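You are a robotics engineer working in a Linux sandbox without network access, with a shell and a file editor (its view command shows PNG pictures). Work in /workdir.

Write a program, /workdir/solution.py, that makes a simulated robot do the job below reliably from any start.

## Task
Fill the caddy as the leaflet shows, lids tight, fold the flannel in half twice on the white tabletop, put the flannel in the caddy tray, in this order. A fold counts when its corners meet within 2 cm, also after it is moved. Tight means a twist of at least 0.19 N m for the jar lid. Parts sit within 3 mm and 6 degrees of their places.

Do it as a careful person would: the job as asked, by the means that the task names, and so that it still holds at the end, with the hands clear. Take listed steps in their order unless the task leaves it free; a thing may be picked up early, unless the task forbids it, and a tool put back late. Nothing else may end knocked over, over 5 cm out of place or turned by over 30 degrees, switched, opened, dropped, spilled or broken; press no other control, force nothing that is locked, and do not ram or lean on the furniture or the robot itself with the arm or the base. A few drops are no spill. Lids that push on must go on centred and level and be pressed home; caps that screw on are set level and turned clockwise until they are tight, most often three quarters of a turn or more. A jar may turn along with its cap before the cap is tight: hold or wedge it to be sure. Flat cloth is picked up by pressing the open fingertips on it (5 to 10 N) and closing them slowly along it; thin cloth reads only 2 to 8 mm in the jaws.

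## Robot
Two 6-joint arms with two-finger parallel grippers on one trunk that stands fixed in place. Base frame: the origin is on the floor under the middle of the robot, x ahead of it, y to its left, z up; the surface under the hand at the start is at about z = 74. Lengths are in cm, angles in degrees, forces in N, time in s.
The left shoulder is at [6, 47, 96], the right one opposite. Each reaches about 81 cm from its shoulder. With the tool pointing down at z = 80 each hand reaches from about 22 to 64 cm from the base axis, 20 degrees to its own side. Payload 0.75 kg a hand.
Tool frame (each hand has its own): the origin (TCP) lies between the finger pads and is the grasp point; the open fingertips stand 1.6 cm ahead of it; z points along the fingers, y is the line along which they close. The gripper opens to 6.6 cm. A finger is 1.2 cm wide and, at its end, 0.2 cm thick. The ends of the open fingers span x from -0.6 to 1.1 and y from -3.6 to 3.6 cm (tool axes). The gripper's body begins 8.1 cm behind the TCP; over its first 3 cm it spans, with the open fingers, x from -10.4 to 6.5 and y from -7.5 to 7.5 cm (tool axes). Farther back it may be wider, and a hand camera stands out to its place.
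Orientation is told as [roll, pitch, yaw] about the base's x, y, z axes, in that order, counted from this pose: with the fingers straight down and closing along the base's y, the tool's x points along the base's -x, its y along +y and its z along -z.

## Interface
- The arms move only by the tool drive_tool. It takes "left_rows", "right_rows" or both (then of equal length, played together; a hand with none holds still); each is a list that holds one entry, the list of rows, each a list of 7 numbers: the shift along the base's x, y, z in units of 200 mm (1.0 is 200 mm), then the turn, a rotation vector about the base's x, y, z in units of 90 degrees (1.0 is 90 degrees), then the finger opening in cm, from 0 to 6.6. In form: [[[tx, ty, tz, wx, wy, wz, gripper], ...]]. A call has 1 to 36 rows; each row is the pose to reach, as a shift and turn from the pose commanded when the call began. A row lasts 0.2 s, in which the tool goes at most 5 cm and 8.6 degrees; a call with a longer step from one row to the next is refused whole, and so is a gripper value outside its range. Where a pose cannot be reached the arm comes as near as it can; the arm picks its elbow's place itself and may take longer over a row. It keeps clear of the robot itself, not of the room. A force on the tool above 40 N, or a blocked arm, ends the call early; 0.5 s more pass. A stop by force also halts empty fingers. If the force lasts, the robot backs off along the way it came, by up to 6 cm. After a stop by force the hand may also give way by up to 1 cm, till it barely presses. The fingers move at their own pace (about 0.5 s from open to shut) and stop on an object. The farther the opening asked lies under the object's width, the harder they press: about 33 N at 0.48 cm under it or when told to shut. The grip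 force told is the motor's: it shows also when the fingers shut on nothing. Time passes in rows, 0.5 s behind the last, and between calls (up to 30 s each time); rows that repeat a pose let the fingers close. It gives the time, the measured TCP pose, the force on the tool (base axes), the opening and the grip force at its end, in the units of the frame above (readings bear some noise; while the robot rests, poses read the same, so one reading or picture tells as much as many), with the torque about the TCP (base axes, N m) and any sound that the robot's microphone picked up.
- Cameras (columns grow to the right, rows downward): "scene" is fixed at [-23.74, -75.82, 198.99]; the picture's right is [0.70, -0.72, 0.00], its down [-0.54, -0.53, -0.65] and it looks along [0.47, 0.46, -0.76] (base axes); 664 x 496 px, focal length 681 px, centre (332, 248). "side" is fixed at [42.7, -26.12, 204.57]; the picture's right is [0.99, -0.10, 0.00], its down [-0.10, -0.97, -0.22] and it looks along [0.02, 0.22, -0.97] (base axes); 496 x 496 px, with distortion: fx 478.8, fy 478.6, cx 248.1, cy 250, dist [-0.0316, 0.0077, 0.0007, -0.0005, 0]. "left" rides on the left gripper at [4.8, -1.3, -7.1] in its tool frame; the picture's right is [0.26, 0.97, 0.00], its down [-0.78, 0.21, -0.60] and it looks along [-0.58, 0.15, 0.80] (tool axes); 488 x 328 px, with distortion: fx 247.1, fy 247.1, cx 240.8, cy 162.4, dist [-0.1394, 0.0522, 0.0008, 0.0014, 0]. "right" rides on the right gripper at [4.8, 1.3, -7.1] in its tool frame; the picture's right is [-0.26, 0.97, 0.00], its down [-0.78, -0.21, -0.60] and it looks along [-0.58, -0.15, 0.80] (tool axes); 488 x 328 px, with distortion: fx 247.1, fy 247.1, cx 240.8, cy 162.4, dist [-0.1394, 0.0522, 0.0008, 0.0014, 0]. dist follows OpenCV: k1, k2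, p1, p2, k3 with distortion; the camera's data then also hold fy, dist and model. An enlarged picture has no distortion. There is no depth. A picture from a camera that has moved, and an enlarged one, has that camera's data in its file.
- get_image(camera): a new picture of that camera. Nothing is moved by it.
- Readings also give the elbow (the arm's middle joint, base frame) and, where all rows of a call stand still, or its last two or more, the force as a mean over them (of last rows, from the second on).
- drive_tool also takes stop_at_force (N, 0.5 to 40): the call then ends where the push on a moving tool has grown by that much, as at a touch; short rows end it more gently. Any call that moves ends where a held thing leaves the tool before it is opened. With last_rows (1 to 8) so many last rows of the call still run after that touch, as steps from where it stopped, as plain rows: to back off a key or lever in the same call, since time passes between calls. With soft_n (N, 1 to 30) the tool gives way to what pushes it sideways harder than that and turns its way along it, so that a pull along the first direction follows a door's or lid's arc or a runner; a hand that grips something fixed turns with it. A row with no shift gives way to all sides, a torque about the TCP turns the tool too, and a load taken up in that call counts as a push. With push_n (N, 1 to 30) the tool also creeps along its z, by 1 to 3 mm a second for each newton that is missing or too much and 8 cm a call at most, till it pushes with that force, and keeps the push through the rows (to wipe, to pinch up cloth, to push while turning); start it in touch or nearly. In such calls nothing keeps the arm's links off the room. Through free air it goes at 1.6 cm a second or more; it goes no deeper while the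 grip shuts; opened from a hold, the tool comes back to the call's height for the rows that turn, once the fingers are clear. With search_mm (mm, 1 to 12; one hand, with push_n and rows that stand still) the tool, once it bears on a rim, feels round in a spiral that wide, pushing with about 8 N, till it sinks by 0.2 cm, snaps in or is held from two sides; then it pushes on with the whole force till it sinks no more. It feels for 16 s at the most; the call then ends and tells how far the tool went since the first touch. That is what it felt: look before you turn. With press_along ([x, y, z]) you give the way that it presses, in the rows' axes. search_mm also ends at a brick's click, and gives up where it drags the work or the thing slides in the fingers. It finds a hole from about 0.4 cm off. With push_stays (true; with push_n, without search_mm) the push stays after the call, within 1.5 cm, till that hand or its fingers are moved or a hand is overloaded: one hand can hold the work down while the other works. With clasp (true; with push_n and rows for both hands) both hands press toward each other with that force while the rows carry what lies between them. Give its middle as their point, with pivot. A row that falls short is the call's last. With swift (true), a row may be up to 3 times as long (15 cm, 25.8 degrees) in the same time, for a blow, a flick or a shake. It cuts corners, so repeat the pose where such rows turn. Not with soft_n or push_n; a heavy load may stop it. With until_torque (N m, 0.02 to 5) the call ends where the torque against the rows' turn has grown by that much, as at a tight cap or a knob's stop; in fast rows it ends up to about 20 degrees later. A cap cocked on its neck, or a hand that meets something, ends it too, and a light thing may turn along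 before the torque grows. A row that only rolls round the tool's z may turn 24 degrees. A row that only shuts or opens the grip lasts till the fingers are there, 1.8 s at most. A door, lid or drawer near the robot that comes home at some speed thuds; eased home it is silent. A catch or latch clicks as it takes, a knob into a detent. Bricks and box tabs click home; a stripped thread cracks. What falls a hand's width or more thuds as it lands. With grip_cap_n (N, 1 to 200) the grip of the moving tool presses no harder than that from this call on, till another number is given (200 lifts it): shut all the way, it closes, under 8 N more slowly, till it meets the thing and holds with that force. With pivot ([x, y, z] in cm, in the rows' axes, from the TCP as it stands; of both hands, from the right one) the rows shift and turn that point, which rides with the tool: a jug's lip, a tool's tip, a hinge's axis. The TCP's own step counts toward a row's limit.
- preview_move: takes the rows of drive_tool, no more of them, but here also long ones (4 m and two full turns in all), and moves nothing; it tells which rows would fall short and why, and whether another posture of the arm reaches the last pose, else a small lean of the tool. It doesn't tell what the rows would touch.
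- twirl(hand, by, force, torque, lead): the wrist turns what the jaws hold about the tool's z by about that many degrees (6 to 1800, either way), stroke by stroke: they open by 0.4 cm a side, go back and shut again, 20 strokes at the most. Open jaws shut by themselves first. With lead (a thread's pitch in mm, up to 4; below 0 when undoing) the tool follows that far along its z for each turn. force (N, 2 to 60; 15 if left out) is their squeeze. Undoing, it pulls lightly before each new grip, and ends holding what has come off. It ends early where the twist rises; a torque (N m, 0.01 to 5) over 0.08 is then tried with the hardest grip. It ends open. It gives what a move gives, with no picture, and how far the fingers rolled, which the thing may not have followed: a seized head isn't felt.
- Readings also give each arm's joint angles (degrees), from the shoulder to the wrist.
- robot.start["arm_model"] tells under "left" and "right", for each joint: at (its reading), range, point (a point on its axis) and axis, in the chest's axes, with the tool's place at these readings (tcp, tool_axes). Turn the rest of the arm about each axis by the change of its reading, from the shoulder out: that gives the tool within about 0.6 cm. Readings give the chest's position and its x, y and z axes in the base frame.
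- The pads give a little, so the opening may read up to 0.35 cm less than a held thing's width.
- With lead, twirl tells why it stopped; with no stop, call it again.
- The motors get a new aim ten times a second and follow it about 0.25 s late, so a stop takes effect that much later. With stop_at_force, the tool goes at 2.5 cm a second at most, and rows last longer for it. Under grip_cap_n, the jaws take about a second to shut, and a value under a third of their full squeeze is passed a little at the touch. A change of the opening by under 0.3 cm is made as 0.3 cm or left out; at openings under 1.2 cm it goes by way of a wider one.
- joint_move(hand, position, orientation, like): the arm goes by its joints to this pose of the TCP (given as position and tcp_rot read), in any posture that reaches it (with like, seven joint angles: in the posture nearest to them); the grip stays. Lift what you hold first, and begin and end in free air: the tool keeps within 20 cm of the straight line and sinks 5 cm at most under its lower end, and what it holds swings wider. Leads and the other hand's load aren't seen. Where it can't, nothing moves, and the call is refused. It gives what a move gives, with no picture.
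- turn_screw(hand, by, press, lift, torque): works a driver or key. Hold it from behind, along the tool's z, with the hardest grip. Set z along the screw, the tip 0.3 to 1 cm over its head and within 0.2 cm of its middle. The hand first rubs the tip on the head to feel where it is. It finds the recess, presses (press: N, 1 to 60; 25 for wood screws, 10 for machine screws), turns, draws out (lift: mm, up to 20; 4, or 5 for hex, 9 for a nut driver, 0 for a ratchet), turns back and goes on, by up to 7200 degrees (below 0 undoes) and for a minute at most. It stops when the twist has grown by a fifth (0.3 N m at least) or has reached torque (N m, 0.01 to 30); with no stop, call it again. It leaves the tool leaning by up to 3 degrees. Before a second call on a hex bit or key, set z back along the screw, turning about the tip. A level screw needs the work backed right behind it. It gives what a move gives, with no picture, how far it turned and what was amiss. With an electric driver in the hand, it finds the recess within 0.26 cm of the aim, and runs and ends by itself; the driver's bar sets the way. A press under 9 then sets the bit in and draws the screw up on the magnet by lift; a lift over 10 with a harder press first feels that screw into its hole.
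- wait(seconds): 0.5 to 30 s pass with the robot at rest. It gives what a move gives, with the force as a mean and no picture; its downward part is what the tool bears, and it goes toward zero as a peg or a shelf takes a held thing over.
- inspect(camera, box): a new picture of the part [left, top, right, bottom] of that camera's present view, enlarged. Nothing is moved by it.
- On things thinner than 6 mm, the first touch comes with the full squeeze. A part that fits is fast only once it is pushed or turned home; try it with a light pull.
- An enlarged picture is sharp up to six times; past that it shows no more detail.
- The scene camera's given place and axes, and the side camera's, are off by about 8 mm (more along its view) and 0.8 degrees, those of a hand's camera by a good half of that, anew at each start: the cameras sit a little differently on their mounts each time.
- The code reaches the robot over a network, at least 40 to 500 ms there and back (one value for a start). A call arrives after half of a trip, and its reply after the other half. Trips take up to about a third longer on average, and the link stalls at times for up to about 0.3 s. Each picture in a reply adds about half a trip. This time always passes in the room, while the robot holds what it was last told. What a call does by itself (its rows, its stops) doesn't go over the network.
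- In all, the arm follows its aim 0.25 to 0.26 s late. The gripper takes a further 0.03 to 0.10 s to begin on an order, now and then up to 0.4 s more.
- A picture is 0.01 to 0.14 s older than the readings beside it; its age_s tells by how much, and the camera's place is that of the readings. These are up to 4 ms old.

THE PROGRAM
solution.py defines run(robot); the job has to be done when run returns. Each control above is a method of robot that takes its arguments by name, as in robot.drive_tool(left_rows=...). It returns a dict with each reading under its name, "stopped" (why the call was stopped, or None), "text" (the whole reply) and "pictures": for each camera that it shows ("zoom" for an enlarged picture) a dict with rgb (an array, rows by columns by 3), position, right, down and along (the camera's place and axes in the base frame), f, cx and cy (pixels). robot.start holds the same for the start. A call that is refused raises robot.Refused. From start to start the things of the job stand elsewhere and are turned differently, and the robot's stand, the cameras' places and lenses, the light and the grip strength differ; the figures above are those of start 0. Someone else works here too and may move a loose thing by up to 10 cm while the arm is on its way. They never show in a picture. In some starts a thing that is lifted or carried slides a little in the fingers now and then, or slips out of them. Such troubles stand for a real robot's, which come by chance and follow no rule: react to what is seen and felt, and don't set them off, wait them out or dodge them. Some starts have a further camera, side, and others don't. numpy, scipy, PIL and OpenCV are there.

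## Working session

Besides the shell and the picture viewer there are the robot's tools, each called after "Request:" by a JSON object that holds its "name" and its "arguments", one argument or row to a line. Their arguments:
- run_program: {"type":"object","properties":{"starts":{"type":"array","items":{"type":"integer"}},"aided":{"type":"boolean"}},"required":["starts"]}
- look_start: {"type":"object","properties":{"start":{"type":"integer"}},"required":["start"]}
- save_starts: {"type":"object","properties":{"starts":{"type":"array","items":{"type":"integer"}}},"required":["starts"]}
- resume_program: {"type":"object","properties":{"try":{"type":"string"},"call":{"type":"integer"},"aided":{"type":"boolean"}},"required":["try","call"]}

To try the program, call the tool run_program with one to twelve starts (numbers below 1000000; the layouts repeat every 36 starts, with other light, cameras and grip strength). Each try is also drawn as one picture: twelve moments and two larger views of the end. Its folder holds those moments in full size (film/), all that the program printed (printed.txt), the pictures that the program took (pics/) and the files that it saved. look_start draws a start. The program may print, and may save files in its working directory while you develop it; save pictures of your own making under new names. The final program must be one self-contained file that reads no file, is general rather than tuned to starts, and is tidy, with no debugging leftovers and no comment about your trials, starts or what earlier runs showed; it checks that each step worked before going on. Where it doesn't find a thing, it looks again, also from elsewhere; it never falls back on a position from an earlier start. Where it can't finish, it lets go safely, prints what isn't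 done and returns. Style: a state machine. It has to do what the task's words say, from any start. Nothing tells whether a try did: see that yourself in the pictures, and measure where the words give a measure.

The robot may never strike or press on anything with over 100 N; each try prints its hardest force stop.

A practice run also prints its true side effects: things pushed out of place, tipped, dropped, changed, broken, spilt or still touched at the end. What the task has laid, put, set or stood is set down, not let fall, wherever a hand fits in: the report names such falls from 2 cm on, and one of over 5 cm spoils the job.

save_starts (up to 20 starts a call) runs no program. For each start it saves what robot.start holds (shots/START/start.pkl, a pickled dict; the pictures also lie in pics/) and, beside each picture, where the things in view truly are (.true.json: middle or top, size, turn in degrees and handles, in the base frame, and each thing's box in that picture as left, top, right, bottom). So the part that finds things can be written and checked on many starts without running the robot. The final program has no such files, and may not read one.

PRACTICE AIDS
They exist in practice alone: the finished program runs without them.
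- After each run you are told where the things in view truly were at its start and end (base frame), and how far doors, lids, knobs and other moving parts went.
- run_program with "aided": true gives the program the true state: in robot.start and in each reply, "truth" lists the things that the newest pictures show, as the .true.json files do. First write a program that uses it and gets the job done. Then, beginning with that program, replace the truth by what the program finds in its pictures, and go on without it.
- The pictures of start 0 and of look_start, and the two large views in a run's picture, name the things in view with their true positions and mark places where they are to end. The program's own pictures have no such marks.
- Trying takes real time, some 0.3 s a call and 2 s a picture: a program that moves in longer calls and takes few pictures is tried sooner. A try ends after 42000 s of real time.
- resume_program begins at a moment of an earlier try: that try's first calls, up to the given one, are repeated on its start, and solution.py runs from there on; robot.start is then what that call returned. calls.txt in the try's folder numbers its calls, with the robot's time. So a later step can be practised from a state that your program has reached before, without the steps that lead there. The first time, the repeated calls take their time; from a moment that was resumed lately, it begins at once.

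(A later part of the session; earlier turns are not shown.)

View /workdir/view/m.png

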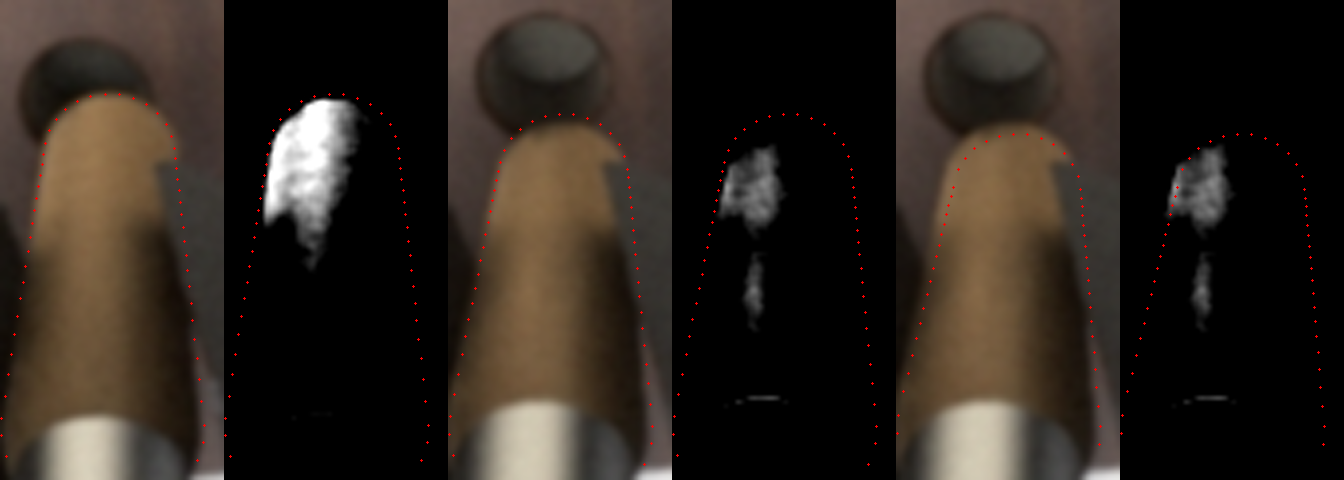

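```bash
cd /workdir && ls src dev | head -150 && wc -l src/* && cat dev/final.sh dev/mk2.sh
```

```text
dev:
c2.sh
calib0.py
calls.py
cl0.py
cl1.py
cl10.py
cl11.py
cl12.py
cl13.py
cl14.py
cl15.py
cl16.py
cl17.py
cl18.py
cl19.py
cl2.py
cl3.py
cl4.py
cl5.py
cl6.py
cl7.py
cl8.py
cl9.py
common.py
cs.sh
dr.sh
dry.py
exp1.py
exp10.py
exp11.py
exp12.py
exp13.py
exp14.py
exp15.py
exp16.py
exp17.py
exp18.py
exp19.py
exp2.py
exp20.py
exp21.py
exp22.py
exp23.py
exp24.py
exp25.py
exp26.py
exp27.py
exp28.py
exp29.py
exp3.py
exp30.py
exp31.py
exp32.py
exp33.py
exp34.py
exp35.py
exp36.py
exp37.py
exp38.py
exp39.py
exp4.py
exp40.py
exp41.py
exp42.py
exp43.py
exp44.py
exp45.py
exp46.py
exp47.py
exp48.py
exp49.py
exp5.py
exp50.py
exp51.py
exp52.py
exp53.py
exp54.py
exp55.py
exp56.py
exp57.py
exp58.py
exp59.py
exp6.py
exp60.py
exp61.py
exp62.py
exp63.py
exp64.py
exp65.py
exp66.py
exp67.py
exp68.py
exp69.py
exp7.py
exp70.py
exp71.py
exp72.py
exp73.py
exp74.py
exp75.py
exp76.py
exp77.py
exp78.py
exp79.py
exp8.py
exp80.py
exp81.py
exp82.py
exp83.py
exp84.py
exp85.py
exp86.py
exp87.py
exp88.py
exp89.py
exp9.py
exp90.py
exp91.py
exp_base.py
f2.py
f2.sh
f3.py
f4.py
f5.py
f6.sh
final.sh
fl.py
grid.sh
harness.py
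kin0.py
l.sh
lay.py
lib.py
mk.sh
mk2.sh
mock.py
mont.py
pc.py
pk.py
pm.sh
pnp0.py
rect.py
replay.py
roll.py
row.sh
rs.py
s1.sh
s2.py
s3.py
    16 src/00_head.py
    92 src/10_geometry.py
    48 src/15_kinematics.py
   250 src/20_arm.py
   225 src/30_view.py
   114 src/35_caddy.py
   129 src/37_parts.py
   142 src/40_eyes.py
   134 src/50_bench.py
   117 src/55_scout.py
   193 src/60_handling.py
   139 src/62_fitting.py
   100 src/70_outline.py
   278 src/72_touch.py
   197 src/75_folding.py
   138 src/77_stowing.py
   189 src/90_job.py
  2501 total
#!/bin/bash
cd /workdir; python3 - <<'Q'
import glob
parts=[''.join(l for l in open(f) if not l.rstrip().endswith('#dbg')).strip('\n') for f in sorted(glob.glob('src/*.py'))]
open('solution.py','w').write('\n\n\n'.join(parts)+'\n')
Q
python3 -m py_compile solution.py && wc -l solution.py; grep -nE "dbg|spy_|show\(|tell\(|open\(" solution.py
#!/bin/bash
cd /workdir; rm -f cache/count; cat src/*.py dev/harness.py dev/calib0.py dev/show.py "$@" > solution.py; python3 -m py_compile solution.py && echo ok
```

```bash
cd /workdir && cat src/30_view.py src/37_parts.py
```

```text
# ---------------------------------------------------------------- pictures

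# Ranges of log(red/green), log(blue/green) and brightness, with the tabletop as white.
ANY = (-9.0, 9.0)
MATERIALS = {
    "walnut": ((0.14, 0.65), (-0.60, -0.04), (0.08, 0.58)),
    "light": ((-0.15, 0.17), (-0.35, 0.15), (0.26, 9.0)),
    "felt": ((-0.15, 0.13), (-0.35, 0.15), ANY),
    "table": ((-0.14, 0.14), (-0.18, 0.16), (0.36, 9.0)),
    "white": ((-0.12, 0.12), (-0.12, 0.14), (0.50, 9.0)),
    "grey": ((-0.14, 0.14), (-0.16, 0.16), (0.18, 0.95)),
    "shade": ((-0.14, 0.14), (-0.16, 0.16), (0.20, 9.0)),
    "black": ((-0.30, 0.25), (-0.30, 0.35), (-9.0, 0.27)),
    "slate": ((-0.25, 0.13), (-0.12, 0.28), (-9.0, 0.40)),
    "teal": ((-9.0, -0.13), (-0.22, 0.30), ANY),
    "deep teal": ((-9.0, -0.40), (-0.22, 0.30), ANY),
    "blue": ((-9.0, 0.06), (0.12, 9.0), ANY),
    "deep blue": ((-9.0, -0.18), (0.38, 9.0), ANY),
    "red": ((0.55, 9.0), (-0.30, 0.25), ANY),
    "yellow": ((-0.05, 0.42), (-9.0, -0.27), (0.33, 9.0)),
    "deep yellow": ((-0.05, 0.55), (-9.0, -0.80), (0.25, 9.0)),
    "beech": ((0.10, 0.40), (-0.78, -0.24), (0.42, 9.0)),
    "purple": ((0.14, 0.80), (0.22, 1.10), ANY),
}


def given_pose(picture):
    u, _, v = np.linalg.svd(np.stack([picture["right"], picture["down"], picture["along"]], 1))
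    return frame(u @ v, picture["position"])


def sample(image, uv):
    """Bilinear lookup at pixel coordinates of any shape; zero outside the picture."""
    flat = np.asarray(uv, np.float32).reshape(-1, 2)
    grid = np.resize(flat, (len(flat) // 1024 + 1, 1024, 2)) if len(flat) else np.zeros((1, 1, 2), np.float32)
    values = cv2.remap(image, grid[..., 0], grid[..., 1], cv2.INTER_LINEAR)
    return values.reshape(-1, *image.shape[2:])[:len(flat)].reshape(uv.shape[:-1] + image.shape[2:])


def white_of(rgb):
    """The colour of the tabletop: the common colour among the bright, unclipped pixels."""
    pixels = cv2.GaussianBlur(rgb.astype(np.float32), (0, 0), 1.5)[::3, ::3].reshape(-1, 3)
    pixels = pixels[(pixels.max(1) < 245) & (pixels.min(1) > 10)]
    pixels = pixels[pixels.min(1) >= np.percentile(pixels.min(1), 88)]
    blueness = pixels[:, 2] / pixels[:, 0]
    return np.median((pixels / pixels[:, 1:2])[blueness >= np.percentile(blueness, 40)], axis=0)


def white_level(image):
    """How bright the tabletop is in a picture, or would be in one that the flannel fills."""
    red, green, blue = image[::3, ::3].reshape(-1, 3).T
    purple = (blue > 1.25 * green) & (red > 1.15 * green)
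    by_flannel = np.percentile(green[purple], 80) / 0.48 if purple.mean() > 0.4 else 0.0
    return float(max(np.percentile(green, 92), by_flannel, 100.0))


class View:
    """A white-balanced picture with its camera's lens and pose."""

    def __init__(self, picture, pose, white):
        self.pose = pose
        self.focal = np.array([picture["f"], picture.get("fy", picture["f"])])
        self.centre = np.array([picture["cx"], picture["cy"]]) - 0.5
        self.dist = np.array(picture.get("dist", np.zeros(5)), float)
        image = cv2.GaussianBlur(picture["rgb"].astype(np.float32), (0, 0), 0.7) / white.astype(np.float32)
        self.image = image / white_level(image)
        self.size = np.array(image.shape[1::-1])
        logs = np.log(cv2.GaussianBlur(self.image, (0, 0), 0.7) + 0.03)
        self.features = (logs[..., 0] - logs[..., 1], logs[..., 2] - logs[..., 1], self.image[..., 1])
        self.clear = np.ones(image.shape[:2], np.float32)
        self.maps = {}

    @property
    def eye(self):
        return self.pose[:3, 3]

    def material(self, name):
        """For each pixel, how well (0 to 1) its colour fits the material."""
        if name not in self.maps:
            fit = np.ones_like(self.clear)
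            for feature, (low, high) in zip(self.features, MATERIALS[name]):
                fit *= np.clip(np.minimum(feature - low, high - feature) / 0.08 + 0.5, 0, 1)
            if name == "shade":
                fit *= np.clip(self.dimness() / 0.1 - 1.0, 0, 1)
            self.maps[name] = fit
        return self.maps[name]

    def dimness(self):
        """By what share each pixel is darker than the tabletop around it."""
        span = int(np.clip(7.0 * self.focal[0] / max(self.eye[2] - TABLE_Z, 5.0), 15, 250))
        green = self.image[..., 1]
        return 1 - green / (cv2.morphologyEx(green, cv2.MORPH_CLOSE, np.ones((span, span), np.uint8)) + 1e-3)

    def image_of(self, local):
        """Pixel coordinates of points given in the camera's own frame."""
        flat = local[..., :2] / np.maximum(local[..., 2:], 0.3)
        if self.dist.any():
            k1, k2, p1, p2, _ = self.dist
            x, y = flat[..., 0], flat[..., 1]
            r2 = np.minimum(x * x + y * y, 2.5)
            radial = 1 + r2 * (k1 + r2 * k2)
            flat = np.stack([x * radial + 2 * p1 * x * y + p2 * (r2 + 2 * x * x),
                             y * radial + p1 * (r2 + 2 * y * y) + 2 * p2 * x * y], -1)
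        return flat * self.focal + self.centre

    def project(self, points):
        return self.image_of(carry(inverse(self.pose), points))

    def rays(self, uv):
        """Unit directions, in the base frame, through pixels."""
        flat = ((np.asarray(uv, float) - self.centre) / self.focal).reshape(-1, 1, 2)
        if self.dist.any() and len(flat):
            flat = cv2.undistortPoints(flat, np.eye(3), self.dist)
        flat = flat.reshape(*np.shape(uv)[:-1], 2)
        return unit(np.concatenate([flat, np.ones_like(flat[..., :1])], -1) @ self.pose[:3, :3].T)

    def on_level(self, uv, z):
        rays = self.rays(uv)
        return self.eye + rays * ((z - self.eye[2]) / np.minimum(rays[..., 2:], -1e-3))

    def hide(self, points, margin=2):
        """Rule out the pixels covered by the convex hull of the points."""
        local = carry(inverse(self.pose), points)
        local = local[local[:, 2] > 0.5]
        if len(local) > 2:
            corners = local[cv2.convexHull((local[:, :2] / local[:, 2:]).astype(np.float32), returnPoints=False)[:, 0]]
            border = np.linspace(corners, np.roll(corners, -1, axis=0), 8, axis=1).reshape(-1, 3)
            outline = np.round(np.clip(self.image_of(border), -3000, 3000)).astype(np.int32)
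            cv2.fillPoly(self.clear, [outline], 0)
            cv2.polylines(self.clear, [outline], True, 0, 2 * margin)


# Points on a model's edges, the way each edge runs and faces, and the materials on its two sides.
Edges = namedtuple("Edges", "points along outward inner outer")
Matches = namedtuple("Matches", "view points targets normals expected")


def edge_pixels(view, pose, edges):
    """Where the edges lie in the picture, and their normals there."""
    uv, ahead, aside = (view.project(carry(pose, edges.points + step))
                        for step in (0, 0.02 * edges.along, 0.02 * edges.outward))
    normals = unit(ahead - uv)[:, ::-1] * [1, -1]
    return uv, normals * np.sign(((aside - uv) * normals).sum(1, keepdims=True))


def side_fit(view, names, others, uv):
    """How well the pixels fit each edge's material; for a background, how badly the other side's."""
    fit = np.ones(uv.shape[:-1], np.float32)
    for name, other in set(zip(names, others)):
        rows = (names == name) & (others == other)
        if name:
            fit[rows] = sample(view.material(name), uv[rows])
        elif other not in ("white", "grey"):
            fit[rows] = 1 - sample(view.material(other), uv[rows])
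    return fit * sample(view.clear, uv)


def match_edges(view, pose, edges, reach):
    """Search across each edge, up to reach pixels, for the change between its two materials."""
    uv, normals = edge_pixels(view, pose, edges)
    offsets = np.arange(-reach - 3, reach + 3.1, 0.5)
    line = uv[:, None] + offsets[:, None] * normals[:, None]
    colours = sample(view.image, line)
    change = length(colours[:, 8:-4] - colours[:, 4:-8])
    fit = (side_fit(view, edges.inner, edges.outer, line[:, :-12])
           * side_fit(view, edges.outer, edges.inner, line[:, 12:]))
    brighter = 1 * (edges.inner == "white") - 1 * (edges.outer == "white")
    fit *= (colours[:, 4:-8, 1] - colours[:, 8:-4, 1]) * brighter[:, None] >= 0
    offsets = offsets[6:-6]
    peaks = np.zeros(change.shape, bool)
    peaks[:, 1:-1] = (change[:, 1:-1] >= change[:, :-2]) & (change[:, 1:-1] > change[:, 2:])
    strength = change * fit * peaks
    score = (np.minimum(strength, 0.15) + 0.1 * strength) * np.exp(-0.5 * (offsets / reach) ** 2)
    rows, best = np.arange(len(uv)), np.clip(score.argmax(1), 1, len(offsets) - 2)
    a, b, c = (change[rows, best + k] for k in (-1, 0, 1))
    found = offsets[best] + 0.5 * np.clip(0.5 * (a - c) / np.minimum(a - 2 * b + c, -1e-6), -1, 1)
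    visible = sample(view.clear, line[:, len(line[0]) // 2 + np.array([-6, 6])]).min(1) > 0.9
    good = (strength[rows, best] > 0.035) & visible
    return Matches(view, edges.points[good], (uv + found[:, None] * normals)[good], normals[good],
                   int(visible.sum()))


def misses(matches, pose):
    """Distances, in pixels, from the model's edges to those found."""
    return ((matches.view.project(carry(pose, matches.points)) - matches.targets) * matches.normals).sum(1)


def best_shift(view, pose, edges, reach):
    """The shift in pixels, up to reach, at which the edges fit the picture best."""
    uv, normals = edge_pixels(view, pose, edges)
    steps = np.linspace(-reach, reach, 31)
    shifts = np.stack(np.meshgrid(steps, steps), -1).reshape(-1, 2)
    gap = max(3.0, reach / 10)
    inner = side_fit(view, edges.inner, edges.outer, (uv - gap * normals)[:, None] + shifts)
    outer = side_fit(view, edges.outer, edges.inner, (uv + gap * normals)[:, None] + shifts)
    step = length(np.subtract(*(sample(view.image, (uv + side * gap * normals)[:, None] + shifts) for side in (-1, 1))))
    return shifts[(inner * outer * np.minimum(step, 0.25)).sum(0).argmax()]


Fit = namedtuple("Fit", "pose values spread information support count")


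def fit_model(views, edges_of, pose_of, spread, reaches=(8, 5, 3, 2), values=None):
    """Fit a model's edges to pictures.

    pose_of(values) is the model's pose; each value is zero give or take its
    spread. support is the share of the edges in sight that were found in place.
    """
    spread = np.asarray(spread, float)
    values = np.zeros(len(spread)) if values is None else np.array(values, float)
    for reach in reaches:
        pose = pose_of(values)
        found = [match_edges(view, pose, edges_of(view, pose), reach) for view in views]
        width = max(0.6, reach / 4)
        for _ in range(4):
            miss, *moved = (np.concatenate([misses(m, pose_of(values + step)) for m in found])
                            for step in np.vstack([0 * spread, 1e-3 * np.eye(len(spread))]))
            slopes = (np.array(moved) - miss).T / 1e-3
            weights = 1 / (1 + (miss / width) ** 2) / (1.0 + width) ** 2
            information = slopes.T @ (slopes * weights[:, None])
            total = information + np.diag(spread ** -2.0)
            values = values - np.linalg.solve(total, slopes.T @ (weights * miss) + values / spread ** 2)
    count = int((np.abs(miss) < 1.2).sum())
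    return Fit(pose_of(values), values, np.sqrt(np.diag(np.linalg.inv(total))), information,
               count / max(1, sum(m.expected for m in found)), count)
# ---------------------------------------------------------------- the loose parts

class Part:
    """A round part, described from the middle of its foot upward.

    Each entry of the profile is a radius, a height and the material of the
    surface up to the next entry (None where its look varies). The fingertips
    hold it at the height hold, where the jaws read width; between them it can
    swing about the height pivot.
    """

    def __init__(self, name, colour, hold, width, *profile):
        self.name, self.colour, self.hold, self.width = name, colour, hold, width
        self.radii, self.heights = np.array([entry[:2] for entry in profile], float).T
        self.heights += 1e-3 * np.arange(len(profile))
        self.materials = np.array([entry[2] or "?" for entry in profile[:-1]] + [""])
        self.radius, self.top = self.radii.max(), self.heights.max()
        self.pivot = self.heights[np.isclose(2 * self.radii, width)].max()
        levels = np.linspace(0, len(profile) - 1, 4 * len(profile) - 3)
        rings = {(round(np.interp(k, range(len(profile)), self.radii), 1),
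                  round(2 * np.interp(k, range(len(profile)), self.heights)) / 2) for k in levels}
        self.skin = np.vstack([with_height(circle(round(5 * r) + 4) * r, min(z, self.top)) for r, z in sorted(rings)])
        self.outline = np.vstack([with_height(circle(10) * 1.06 * r, z)
                                  for r, z in zip(self.radii, self.heights) if r > 0.5])

    def first_hit(self, eye, points):
        """For rays from the eye: where they meet the part (1 is at the point), and what material."""
        rise, way = np.diff(self.heights), (points - eye)[:, None]
        slope = np.diff(self.radii) / rise
        r0, r1 = self.radii[:-1] + slope * (eye[2] - self.heights[:-1]), slope * way[..., 2]
        a, b = (way[..., :2] ** 2).sum(-1) - r1 ** 2, way[..., :2] @ eye[:2] - r0 * r1
        square = b * b - a * (eye[:2] @ eye[:2] - r0 ** 2)
        far = (np.multiply.outer([-1, 1], np.sqrt(np.maximum(square, 0))) - b) / np.where(a == 0, 1e-9, a)
        share = (eye[2] + far * way[..., 2] - self.heights[:-1]) / rise
        far = np.where((square >= 0) & (share >= 0) & (share <= 1), far, np.inf).min(0)
        return far.min(1), self.materials[np.where(np.isfinite(far.min(1)), far.argmin(1), -1)]

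    def contours(self, eye):
        """Points, with their tangents, on the profile's circles and on the outlines of its walls."""
        points, along = [], []
        for k, (r, z) in enumerate(zip(self.radii, self.heights)):
            if r > 0.2:
                ring = circle(round(16 * r) + 16)
                points.append(with_height(ring * r, z))
                along.append(np.cross(UP, with_height(ring, 0.0)))
            if k and abs(z - self.heights[k - 1]) > 0.4:
                slope = (r - self.radii[k - 1]) / (z - self.heights[k - 1])
                cosine = (r + slope * (eye[2] - z)) / max(length(eye[:2]), 1e-6)
                for side in (-1, 1) if abs(cosine) < 1 else ():
                    out = toward(heading(eye) + side * math.acos(cosine))
                    ends = out * self.radii[k - 1:k + 1, None] + UP * self.heights[k - 1:k + 1, None]
                    line = np.linspace(*ends, round(3 * length(ends[1] - ends[0])) + 3)[1:-1]
                    points.append(line)
                    along.append(np.tile(unit(ends[1] - ends[0]), (len(line), 1)))
        return np.vstack(points), np.vstack(along)

    def edges(self, view, pose, lowest=0.0):
        """The part's edges, from that height up, that this camera can see."""
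        eye = carry(inverse(pose), view.eye)
        points, along = self.contours(eye)
        across, distance = unit(np.cross(along, points - eye)), length(points - eye)
        pixel = across * (distance / view.focal[0])[:, None]
        (inner, outer), further = ([self.first_hit(eye, points + side * step * pixel)[1] for side in (-1, 1)]
                                   for step in (0.2, 1.2))
        keep = (((self.first_hit(eye, points)[0] - 1) * distance > -0.1) & (inner != outer)
                & (inner == further[0]) & (outer == further[1]) & (inner != "?") & (outer != "?")
                & (points[:, 2] >= lowest))
        swap = inner == ""
        return Edges(points[keep], along[keep], np.where(swap[:, None], -across, across)[keep],
                     np.where(swap, outer, inner)[keep], np.where(swap, inner, outer)[keep])


JAR = Part("jar", "shade", 2.8, 5.2,
           (0, 0, "grey"), (2.52, 0, "grey"), (2.6, 0.1, "grey"), (2.6, 4.35, "white"), (2.42, 4.6, "grey"),
           (2.42, 5.6, "white"), (2.17, 5.6, "grey"), (2.17, 0.3, "grey"), (0, 0.3, None))
SIEVE = Part("sieve", "red", 3.8, 1.36,
             (0, 0, "red"), (1.85, 0, "red"), (1.93, 1.4, "red"), (1.8, 1.47, "red"), (0.3, 0.3, "red"),
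             (0.3, 3.45, "red"), (0.68, 3.45, "red"), (0.68, 4.6, "red"), (0.58, 4.7, "red"), (0, 4.7, None))
LID = Part("lid", "deep teal", 0.35, 5.6,
           (0, 0, "teal"), (2.8, 0, "teal"), (2.8, 1.4, "teal"), (2.7, 1.5, "teal"), (0, 1.5, None))
BOTTLE = Part("bottle", "deep blue", 4.6, 3.2,
              (0, 0, "blue"), (1.5, 0, "blue"), (1.6, 0.12, "blue"), (1.6, 2.9, None), (1.6, 5.9, "blue"),
              (1.6, 6.9, "blue"), (1.48, 7.25, "blue"), (1.15, 7.55, "blue"), (0.8, 7.6, "light"),
              (0.8, 8.3, "light"), (0.3, 8.3, "light"), (0.24, 9.0, "light"), (0, 9.0, None))
CAP = Part("cap", "deep yellow", 0.45, 2.2,
           (0, 0, "yellow"), (1.1, 0, "yellow"), (1.1, 1.78, "yellow"), (0.98, 1.9, "yellow"), (0, 1.9, None))
LOUPE = Part("loupe", "black", 3.2, 4.1,
             (0, 0, "slate"), (1.5, 0, "slate"), (1.5, 1.75, None), (1.5, 2.25, "slate"), (1.52, 2.4, "slate"),
             (2.05, 4.3, "slate"), (2.0, 4.4, "slate"), (1.85, 4.4, None), (0, 1.0, None))
BRUSH = Part("brush", "beech", 3.4, 1.6,
             (0, 0, "beech"), (0.7, 0, "beech"), (0.8, 0.15, "beech"), (0.8, 5.4, "beech"), (0.68, 5.85, None),
             (0.66, 7.15, "black"), (0.82, 9.0, "black"), (0, 9.1, None))
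PARTS = (JAR, SIEVE, LID, BOTTLE, CAP, LOUPE, BRUSH)


def colour_blobs(view, part):
    """Places of patches that have the part's colour and about its size; stout cores first, then the largest."""
    mask = (view.material(part.colour) * view.clear > 0.5).astype(np.uint8)
    span = max(3, round(0.8 * part.radius * view.focal[0] / max(view.eye[2] - TABLE_Z, 10.0)))
    whole, found = part.radius * (2 * part.top + math.pi * part.radius), []
    for patches in (cv2.morphologyEx(mask, cv2.MORPH_OPEN, cv2.getStructuringElement(cv2.MORPH_ELLIPSE, (span, span))),
                    cv2.morphologyEx(mask, cv2.MORPH_CLOSE, np.ones((3, 3), np.uint8))):
        _, _, stats, middles = cv2.connectedComponentsWithStats(patches)
        places = view.on_level(middles[1:], TABLE_Z + part.top / 2)
        areas = stats[1:, cv2.CC_STAT_AREA] * (length(places - view.eye) / view.focal[0]) ** 2
        found += [places[k] for k in np.argsort(-areas) if 0.02 * whole < areas[k] < 2.5 * whole
                  and all(length(places[k] - other) > 0.5 for other in found)]
    return found


def fit_standing(view, part, place, doubt, height_doubt=0.12):
    """Fit the upright part near a place that is off by up to doubt cm."""
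    pose = frame(None, place)
    reach = view.focal[0] * doubt / length(place + part.top / 2 * UP - view.eye)
    if reach > 8:
        middle = place + part.top / 2 * UP
        shift = best_shift(view, pose, part.edges(view, pose), reach)
        pose = shifted(pose, view.on_level(view.project(middle) + shift, middle[2]) - middle)
    reaches = [r for r in (12, 8, 5) if r < reach / 2] + [4, 3, 2]
    return fit_model([view], part.edges, lambda v: shifted(pose, v), [1.0, 1.0, height_doubt], reaches)


def convinces(fit, part, expected=False):
    """Whether enough of the part's edges were found; shadows easily pass for the white jar's."""
    return fit.support > (0.27 if expected else 0.58 if part is JAR else 0.42) and fit.count >= (60 if part is JAR else 15)


def merit(fit):
    return fit.support * fit.count ** 0.5
```

```bash
cd /workdir && cat src/00_head.py src/10_geometry.py src/15_kinematics.py src/20_arm.py
```

```text
"""Fill the care caddy, fold the flannel twice and lay it in the caddy's tray."""

import itertools
import math
from collections import namedtuple

import cv2
import numpy as np
from scipy.optimize import least_squares
from scipy.spatial.transform import Rotation

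TABLE_Z = 74.0


class Trouble(Exception):
    """A step did not work."""
# ---------------------------------------------------------------- geometry

UP = np.array([0.0, 0.0, 1.0])
HAND_DOWN = np.diag([-1.0, 1.0, -1.0])


def frame(rotation=None, origin=(0.0, 0.0, 0.0)):
    pose = np.eye(4)
    pose[:3, 3] = origin
    if rotation is not None:
        pose[:3, :3] = rotation
    return pose


def turn(vector):
    """Rotation matrix of a rotation vector in radians."""
    return cv2.Rodrigues(np.asarray(vector, float))[0]


def turn_of(rotation):
    return Rotation.from_matrix(rotation).as_rotvec()


def rot_x(angle):
    c, s = math.cos(angle), math.sin(angle)
    return np.array([[1, 0, 0], [0, c, -s], [0, s, c]])


def rot_y(angle):
    c, s = math.cos(angle), math.sin(angle)
    return np.array([[c, 0, s], [0, 1, 0], [-s, 0, c]])


def rot_z(angle):
    c, s = math.cos(angle), math.sin(angle)
    return np.array([[c, -s, 0], [s, c, 0], [0, 0, 1]])


def nudge(step):
    """Pose made of a shift (cm) and a rotation vector (degrees)."""
    return frame(turn(np.radians(step[3:6])), step[:3])


def shifted(pose, by):
    return frame(pose[:3, :3], pose[:3, 3] + by)


def inverse(pose):
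    return frame(pose[:3, :3].T, -pose[:3, :3].T @ pose[:3, 3])


def carry(pose, points):
    return np.asarray(points, float) @ pose[:3, :3].T + pose[:3, 3]


def length(vector):
    return np.linalg.norm(vector, axis=-1)


def unit(vector):
    return vector / np.maximum(length(vector), 1e-9)[..., None]


def heading(vector):
    return math.atan2(vector[1], vector[0])


def toward(angle):
    return np.array([math.cos(angle), math.sin(angle), 0.0])


def at_height(point, z):
    return np.array([point[0], point[1], z], float)


def wrap(angle):
    return (angle + math.pi) % (2 * math.pi) - math.pi


def angle_between(a, b):
    return math.degrees(math.acos(np.clip(np.dot(unit(a), unit(b)), -1, 1)))


def swing(a, b):
    """Rotation vector of the shortest turn from direction a to direction b."""
    return unit(np.cross(a, b)) * math.radians(angle_between(a, b))


def hand_rotation(yaw, lean=0.0, lean_heading=None):
    """Fingers down, turned by yaw, then tipped by lean toward lean_heading."""
    way = toward(yaw if lean_heading is None else lean_heading)
    return turn(np.cross(way, UP) * lean) @ rot_z(yaw) @ HAND_DOWN
class Kinematics:
    """A six-joint arm: waist, shoulder, elbow and a roll-pitch-roll wrist."""

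    FLANGE = np.array([[0.0, 0.0, 1.0], [0.0, 1.0, 0.0], [-1.0, 0.0, 0.0]])

    def __init__(self, model, chest):
        points = np.array(model["point"])
        self.shoulder = points[1] + chest
        upper = points[3] - points[1]
        self.upper = length(upper)
        self.bend = math.atan2(length(upper[:2]), upper[2]) - math.radians(model["at"][1])
        self.fore = length(points[5] - points[3])
        self.hand = length(np.array(model["tcp"]) - points[5])
        limits = np.radians(np.delete(model["range"], 2, axis=0))
        self.low, self.high = limits[:, 0], limits[:, 1]

    def chain(self, q):
        """The tool's pose, the joints' axes and a point on each axis."""
        waist = rot_z(q[0])
        elbow = self.shoulder + waist @ rot_y(q[1] + self.bend)[:, 2] * self.upper
        forearm = waist @ rot_y(q[1] + q[2] - math.pi / 2)
        wrist = elbow + forearm[:, 0] * self.fore
        hand = forearm @ rot_x(q[3]) @ rot_y(q[4])
        pose = frame(hand @ rot_x(q[5]) @ self.FLANGE, wrist + hand[:, 0] * self.hand)
        axes = np.array([UP, waist[:, 1], waist[:, 1], forearm[:, 0], hand[:, 1], hand[:, 0]])
        return pose, axes, np.array([self.shoulder, self.shoulder, elbow, wrist, wrist, wrist])

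    def forward(self, q):
        return self.chain(q)[0]

    def backward(self, pose):
        """Elbow-up joint angles; a pose out of reach gives a stretched arm."""
        wrist = pose[:3, 3] - pose[:3, 2] * self.hand - self.shoulder
        span = min(length(wrist), self.upper + self.fore - 1e-6)
        rise = math.atan2(length(wrist[:2]), wrist[2])
        a, b = self.upper, self.fore
        at_shoulder = math.acos(np.clip((a * a + span * span - b * b) / (2 * a * span), -1, 1))
        at_elbow = math.acos(np.clip((span * span - a * a - b * b) / (2 * a * b), -1, 1))
        q = [heading(wrist), rise - at_shoulder - self.bend, at_elbow + self.bend]
        w = (rot_z(q[0]) @ rot_y(q[1] + q[2] - math.pi / 2)).T @ pose[:3, :3] @ self.FLANGE.T
        return np.array(q + [math.atan2(w[1, 0], -w[2, 0]), math.acos(np.clip(w[0, 0], -1, 1)),
                             math.atan2(w[0, 1], w[0, 2])])

    def torques(self, q, force, point=None):
        """Joint torques (N m) from a force (N) at a point of the hand."""
        pose, axes, pivots = self.chain(q)
        point = pose[:3, 3] if point is None else point
        return (axes * np.cross((point - pivots) / 100, force)).sum(1)
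TIP = np.array([0.0, 0.0, 1.6])


class Arm:
    """One arm: where it truly is, and which commands take it to a pose.

    The joints read off by constant angles (zero) and the camera sits a little
    off its given place (mount); both are found by calibration. Each joint also
    rests beside its command, by its sag under gravity and by its friction.
    """

    OPEN = 6.6
    SAG = np.radians([0.0, 0.14, 0.11, 0.42, 0.40, 0.0])
    FRICTION = np.radians([0.14, 0.19, 0.10, 0.15, 0.18, 0.16])
    GIVE = np.radians([0.14, 0.14, 0.11, 0.42, 0.40, 0.40])
    LOAD_FRICTION = np.radians([0.0, 0.08, 0.08, 0.0, 0.0, 0.0])

    def __init__(self, side, start):
        self.side = side
        self.kin = Kinematics(start["arm_model"][side], np.array(start["chest position"]))
        self.read(start)
        self.zero = np.zeros(6)
        self.given_mount = inverse(self.kin.forward(self.q)) @ given_pose(start["pictures"][side])
        self.mount = self.given_mount
        self.lag = self.slack(self.q)[0]
        self.grip = self.OPEN

    def read(self, reply):
        side = self.side
        turned = Rotation.from_euler("xyz", reply[side + "_tcp_rot"], degrees=True).as_matrix()
        self.q = self.kin.backward(frame(turned @ HAND_DOWN, reply[side + "_position"]))
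        self.width = reply[side + "_grip_width"]
        self.force = np.array(reply.get(side + "_mean force") or reply[side + "_contact_force"])
        self.moment = np.array(reply[side + "_moment"])

    @property
    def pose(self):
        return self.pose_at(self.q)

    @property
    def place(self):
        return self.pose[:3, 3]

    @property
    def tip(self):
        """The point between the fingertips."""
        return carry(self.pose, TIP)

    @property
    def lowest(self):
        """The height of the fingertips' lowest corner."""
        corners = [TIP + (x, side * (self.width / 2 + 0.1), 0) for x in (-0.6, 0.6) for side in (-1, 1)]
        return carry(self.pose, corners)[:, 2].min()

    @property
    def at_ease(self):
        """The command that keeps the arm where it is without pressing."""
        return self.q + self.slack(self.q)[0]

    def pose_at(self, q):
        return self.kin.forward(q + self.zero)

    def joints_for(self, pose):
        return self.kin.backward(pose) - self.zero

    def reaches(self, pose, elbow=32.0, twist=80.0):
        """Whether the pose is in reach, clear of joint limits and of a stretched elbow."""
        q = self.joints_for(pose)
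        margin = np.radians([5, 3, 3, 175 - twist, 4, 6])
        return bool(np.all(q > self.kin.low + margin) and np.all(q < self.kin.high - margin)
                    and math.radians(elbow) < q[2] < math.radians(152) and q[4] > 0.25)

    def drawn_in(self, pose):
        """The pose, moved toward the shoulder as far as it takes to come within reach."""
        way = -toward(self.bearing(pose[:3, 3]))
        options = [shifted(pose, step * way) for step in np.arange(0.0, 10.0, 0.5)]
        return next((option for option in options if self.joints_for(option)[2] > math.radians(24)), pose)

    def bearing(self, point):
        return heading(point - self.kin.shoulder)

    def slack(self, q):
        """Middle and half width of the band in which a command moves no joint."""
        pose, axes, pivots = self.kin.chain(q)
        weights = ((7.8, (pivots[1] + pivots[2]) / 2, 2), (7.8, (pivots[2] + pivots[3]) / 2, 3),
                   (8.8, pivots[4] + 9.0 * pose[:3, 2] - 1.5 * pose[:3, 0], 6))
        load = np.zeros(6)
        for weight, point, joints in weights:
            load[:joints] += (axes * np.cross((point - pivots) / 100, -weight * UP)).sum(1)[:joints]
        return -self.SAG * load, self.FRICTION + self.LOAD_FRICTION * np.abs(load)

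    def line(self, goal, pace, start=None, least=2):
        """Joint angles, one set a row, along a straight line with a soft start and end."""
        q0 = self.q if start is None else start
        q1, begin = self.joints_for(goal), self.pose_at(q0)
        shift = goal[:3, 3] - begin[:3, 3]
        tip = swing(begin[:3, 2], goal[:3, 2])
        turning = math.degrees(length(tip) + abs(q1[5] - q0[5]) / 2)
        count = max(least, math.ceil(1.3 * max(length(shift) / pace, turning / min(7.0, 3 * pace))))
        steps = np.minimum(np.minimum(np.arange(1, count + 1), np.arange(count, 0, -1)),
                           max(1.0, count / 4))
        path = []
        for part in np.cumsum(steps) / steps.sum():
            pose = frame(turn(tip * part) @ begin[:3, :3], begin[:3, 3] + shift * part)
            path.append(np.append(self.joints_for(pose)[:5], q0[5] + (q1[5] - q0[5]) * part))
        return path

    def route(self, goals, pace):
        path = []
        for goal in goals:
            path += self.line(goal, pace, path[-1] if path else None)
        return path

    def commands(self, path):
        """Joint commands that make the joints follow the path despite sag and friction."""
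        middle, half = self.slack(self.q)
        side = np.clip((self.lag - middle) / half, -1, 1)
        result, before = [], self.q
        for q in path:
            side = np.clip(side + (q - before) / math.radians(0.04), -1, 1)
            middle, half = self.slack(q)
            result.append(q + middle + half * side)
            before = q
        return result

    def pressing(self, command, force):
        """The command, moved on so far that the fingertips bear down with that force."""
        return command + self.GIVE * self.kin.torques(command, -force * UP, carry(self.kin.forward(command), TIP))

    def relax(self, gain):
        """In free air the lag lies within the slack: draw the estimate toward it."""
        middle, half = self.slack(self.q)
        self.lag += gain * (np.clip(self.lag, middle - half, middle + half) - self.lag)


class Rig:
    """Both arms, and the calls that move them."""

    def __init__(self, robot):
        self.robot = robot
        self.left = Arm("left", robot.start)
        self.right = Arm("right", robot.start)
        self.arms = (self.left, self.right)

    def other(self, arm):
        return self.right if arm is self.left else self.left

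    def call(self, name, **arguments):
        aims = [arm.q + arm.lag for arm in self.arms]
        reply = getattr(self.robot, name)(**arguments)
        for arm, aim in zip(self.arms, aims):
            arm.read(reply)
            arm.lag = aim - arm.q
        return reply

    def play(self, commands, grips=None, **options):
        """Send joint commands ({arm: one a row}); returns why the arms stopped early, or None."""
        arms = list(commands)
        count = max(len(commands[arm]) for arm in arms)
        tracks = {}
        for arm in arms:
            grip = np.atleast_1d((grips or {}).get(arm, arm.grip))
            tracks[arm] = np.array([np.append(commands[arm][min(k, len(commands[arm]) - 1)],
                                              grip[min(k, len(grip) - 1)]) for k in range(count)])
        tracks = self.subdivide(tracks)
        while len(tracks[arms[0]]):
            rows = {arm: self.rows(arm, tracks[arm][:36]) for arm in arms}
            count = min(len(some) for some in rows.values())
            reply = self.call("drive_tool", **{arm.side + "_rows": [rows[arm][:count]] for arm in arms},
                              **options)
            for arm in arms:
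                arm.grip = float(tracks[arm][count - 1, 6])
                arm.lag = tracks[arm][count - 1, :6] - arm.q
                tracks[arm] = tracks[arm][count:]
            if reply["stopped"]:
                for arm in arms:
                    arm.lag = np.zeros(6)
                return reply["stopped"]
            if "out of reach" in reply["text"]:
                for arm in arms:
                    arm.lag = arm.slack(arm.q)[0]
                return "a hand is out of reach"
        return None

    @staticmethod
    def subdivide(tracks):
        """Put in rows wherever a step would be longer than the robot takes."""
        last = {arm: np.append(arm.q + arm.lag, tracks[arm][0, 6]) for arm in tracks}
        result = {arm: [] for arm in tracks}
        for rows in zip(*tracks.values()):
            need = 1
            for arm, row in zip(tracks, rows):
                step = inverse(arm.kin.forward(last[arm])) @ arm.kin.forward(row)
                need = max(need, math.ceil(length(step[:3, 3]) / 4.6),
                           math.ceil(math.degrees(length(turn_of(step[:3, :3]))) / 8.0))
            for arm, row in zip(tracks, rows):
                result[arm] += list(np.linspace(last[arm], row, need + 1)[1:])
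                last[arm] = row
        return {arm: np.array(rows) for arm, rows in result.items()}

    @staticmethod
    def rows(arm, track):
        """The track's first rows, as far as they stay within a half turn."""
        base, rows = arm.kin.forward(arm.q + arm.lag), []
        for row in track:
            pose = arm.kin.forward(row)
            turned = np.degrees(turn_of(pose[:3, :3] @ base[:3, :3].T))
            if length(turned) > 170:
                break
            rows.append([float(v) for v in (*(pose[:3, 3] - base[:3, 3]) / 20, *turned / 90,
                                            np.clip(row[6], 0, Arm.OPEN))])
        return rows

    def follow(self, paths, grips=None, touching=False, **options):
        """Run joint paths ({arm: path}); a stop is a trouble."""
        stop = self.play({arm: arm.commands(path) for arm, path in paths.items()}, grips, **options)
        if stop:
            raise Trouble(stop)
        if not touching:
            for arm in paths:
                arm.relax(0.6)

    def move(self, arm, *goals, pace=3.5, grip=None, touching=False):
        self.follow({arm: arm.route(goals, pace)}, None if grip is None else {arm: grip}, touching)

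    def move_all(self, goals, pace=3.5, grip=None, touching=False):
        """Move the hands at once, each to its goal ({arm: pose})."""
        self.follow({arm: arm.line(goal, pace) for arm, goal in goals.items()},
                    None if grip is None else dict.fromkeys(goals, grip), touching)

    def settle(self, arm, goal, tip=0.0, within=0.05, tries=6):
        """Correct the hand until the point that far ahead of the TCP is on its goal."""
        for attempt in range(tries + 1):
            miss = carry(goal, tip * UP) - carry(arm.pose, tip * UP)
            if (length(miss[:2]) < within and abs(miss[2]) < 3 * within) or arm.force[2] > 18 or attempt == tries:
                return length(miss[:2])
            self.follow({arm: arm.line(goal, 1.0, least=3)})

    def press(self, arm, goal, force, pace=0.6):
        """Move to the goal and bear down there; returns how far the hand stays above it."""
        commands = arm.commands(arm.line(goal, pace, least=3))
        forces = np.linspace(0, force, 2 + math.ceil(force / 4))[1:]
        stop = self.play({arm: commands + [arm.pressing(commands[-1], f) for f in forces]})
        if stop:
            raise Trouble(stop)
        return arm.place[2] - goal[2, 3]

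    def set_grip(self, arm, width, rows=2, **options):
        widths = np.linspace(arm.grip, width, rows + 1)[1:] if rows > 2 else width
        return self.play({arm: [arm.q + arm.lag] * rows}, {arm: widths}, **options)
```

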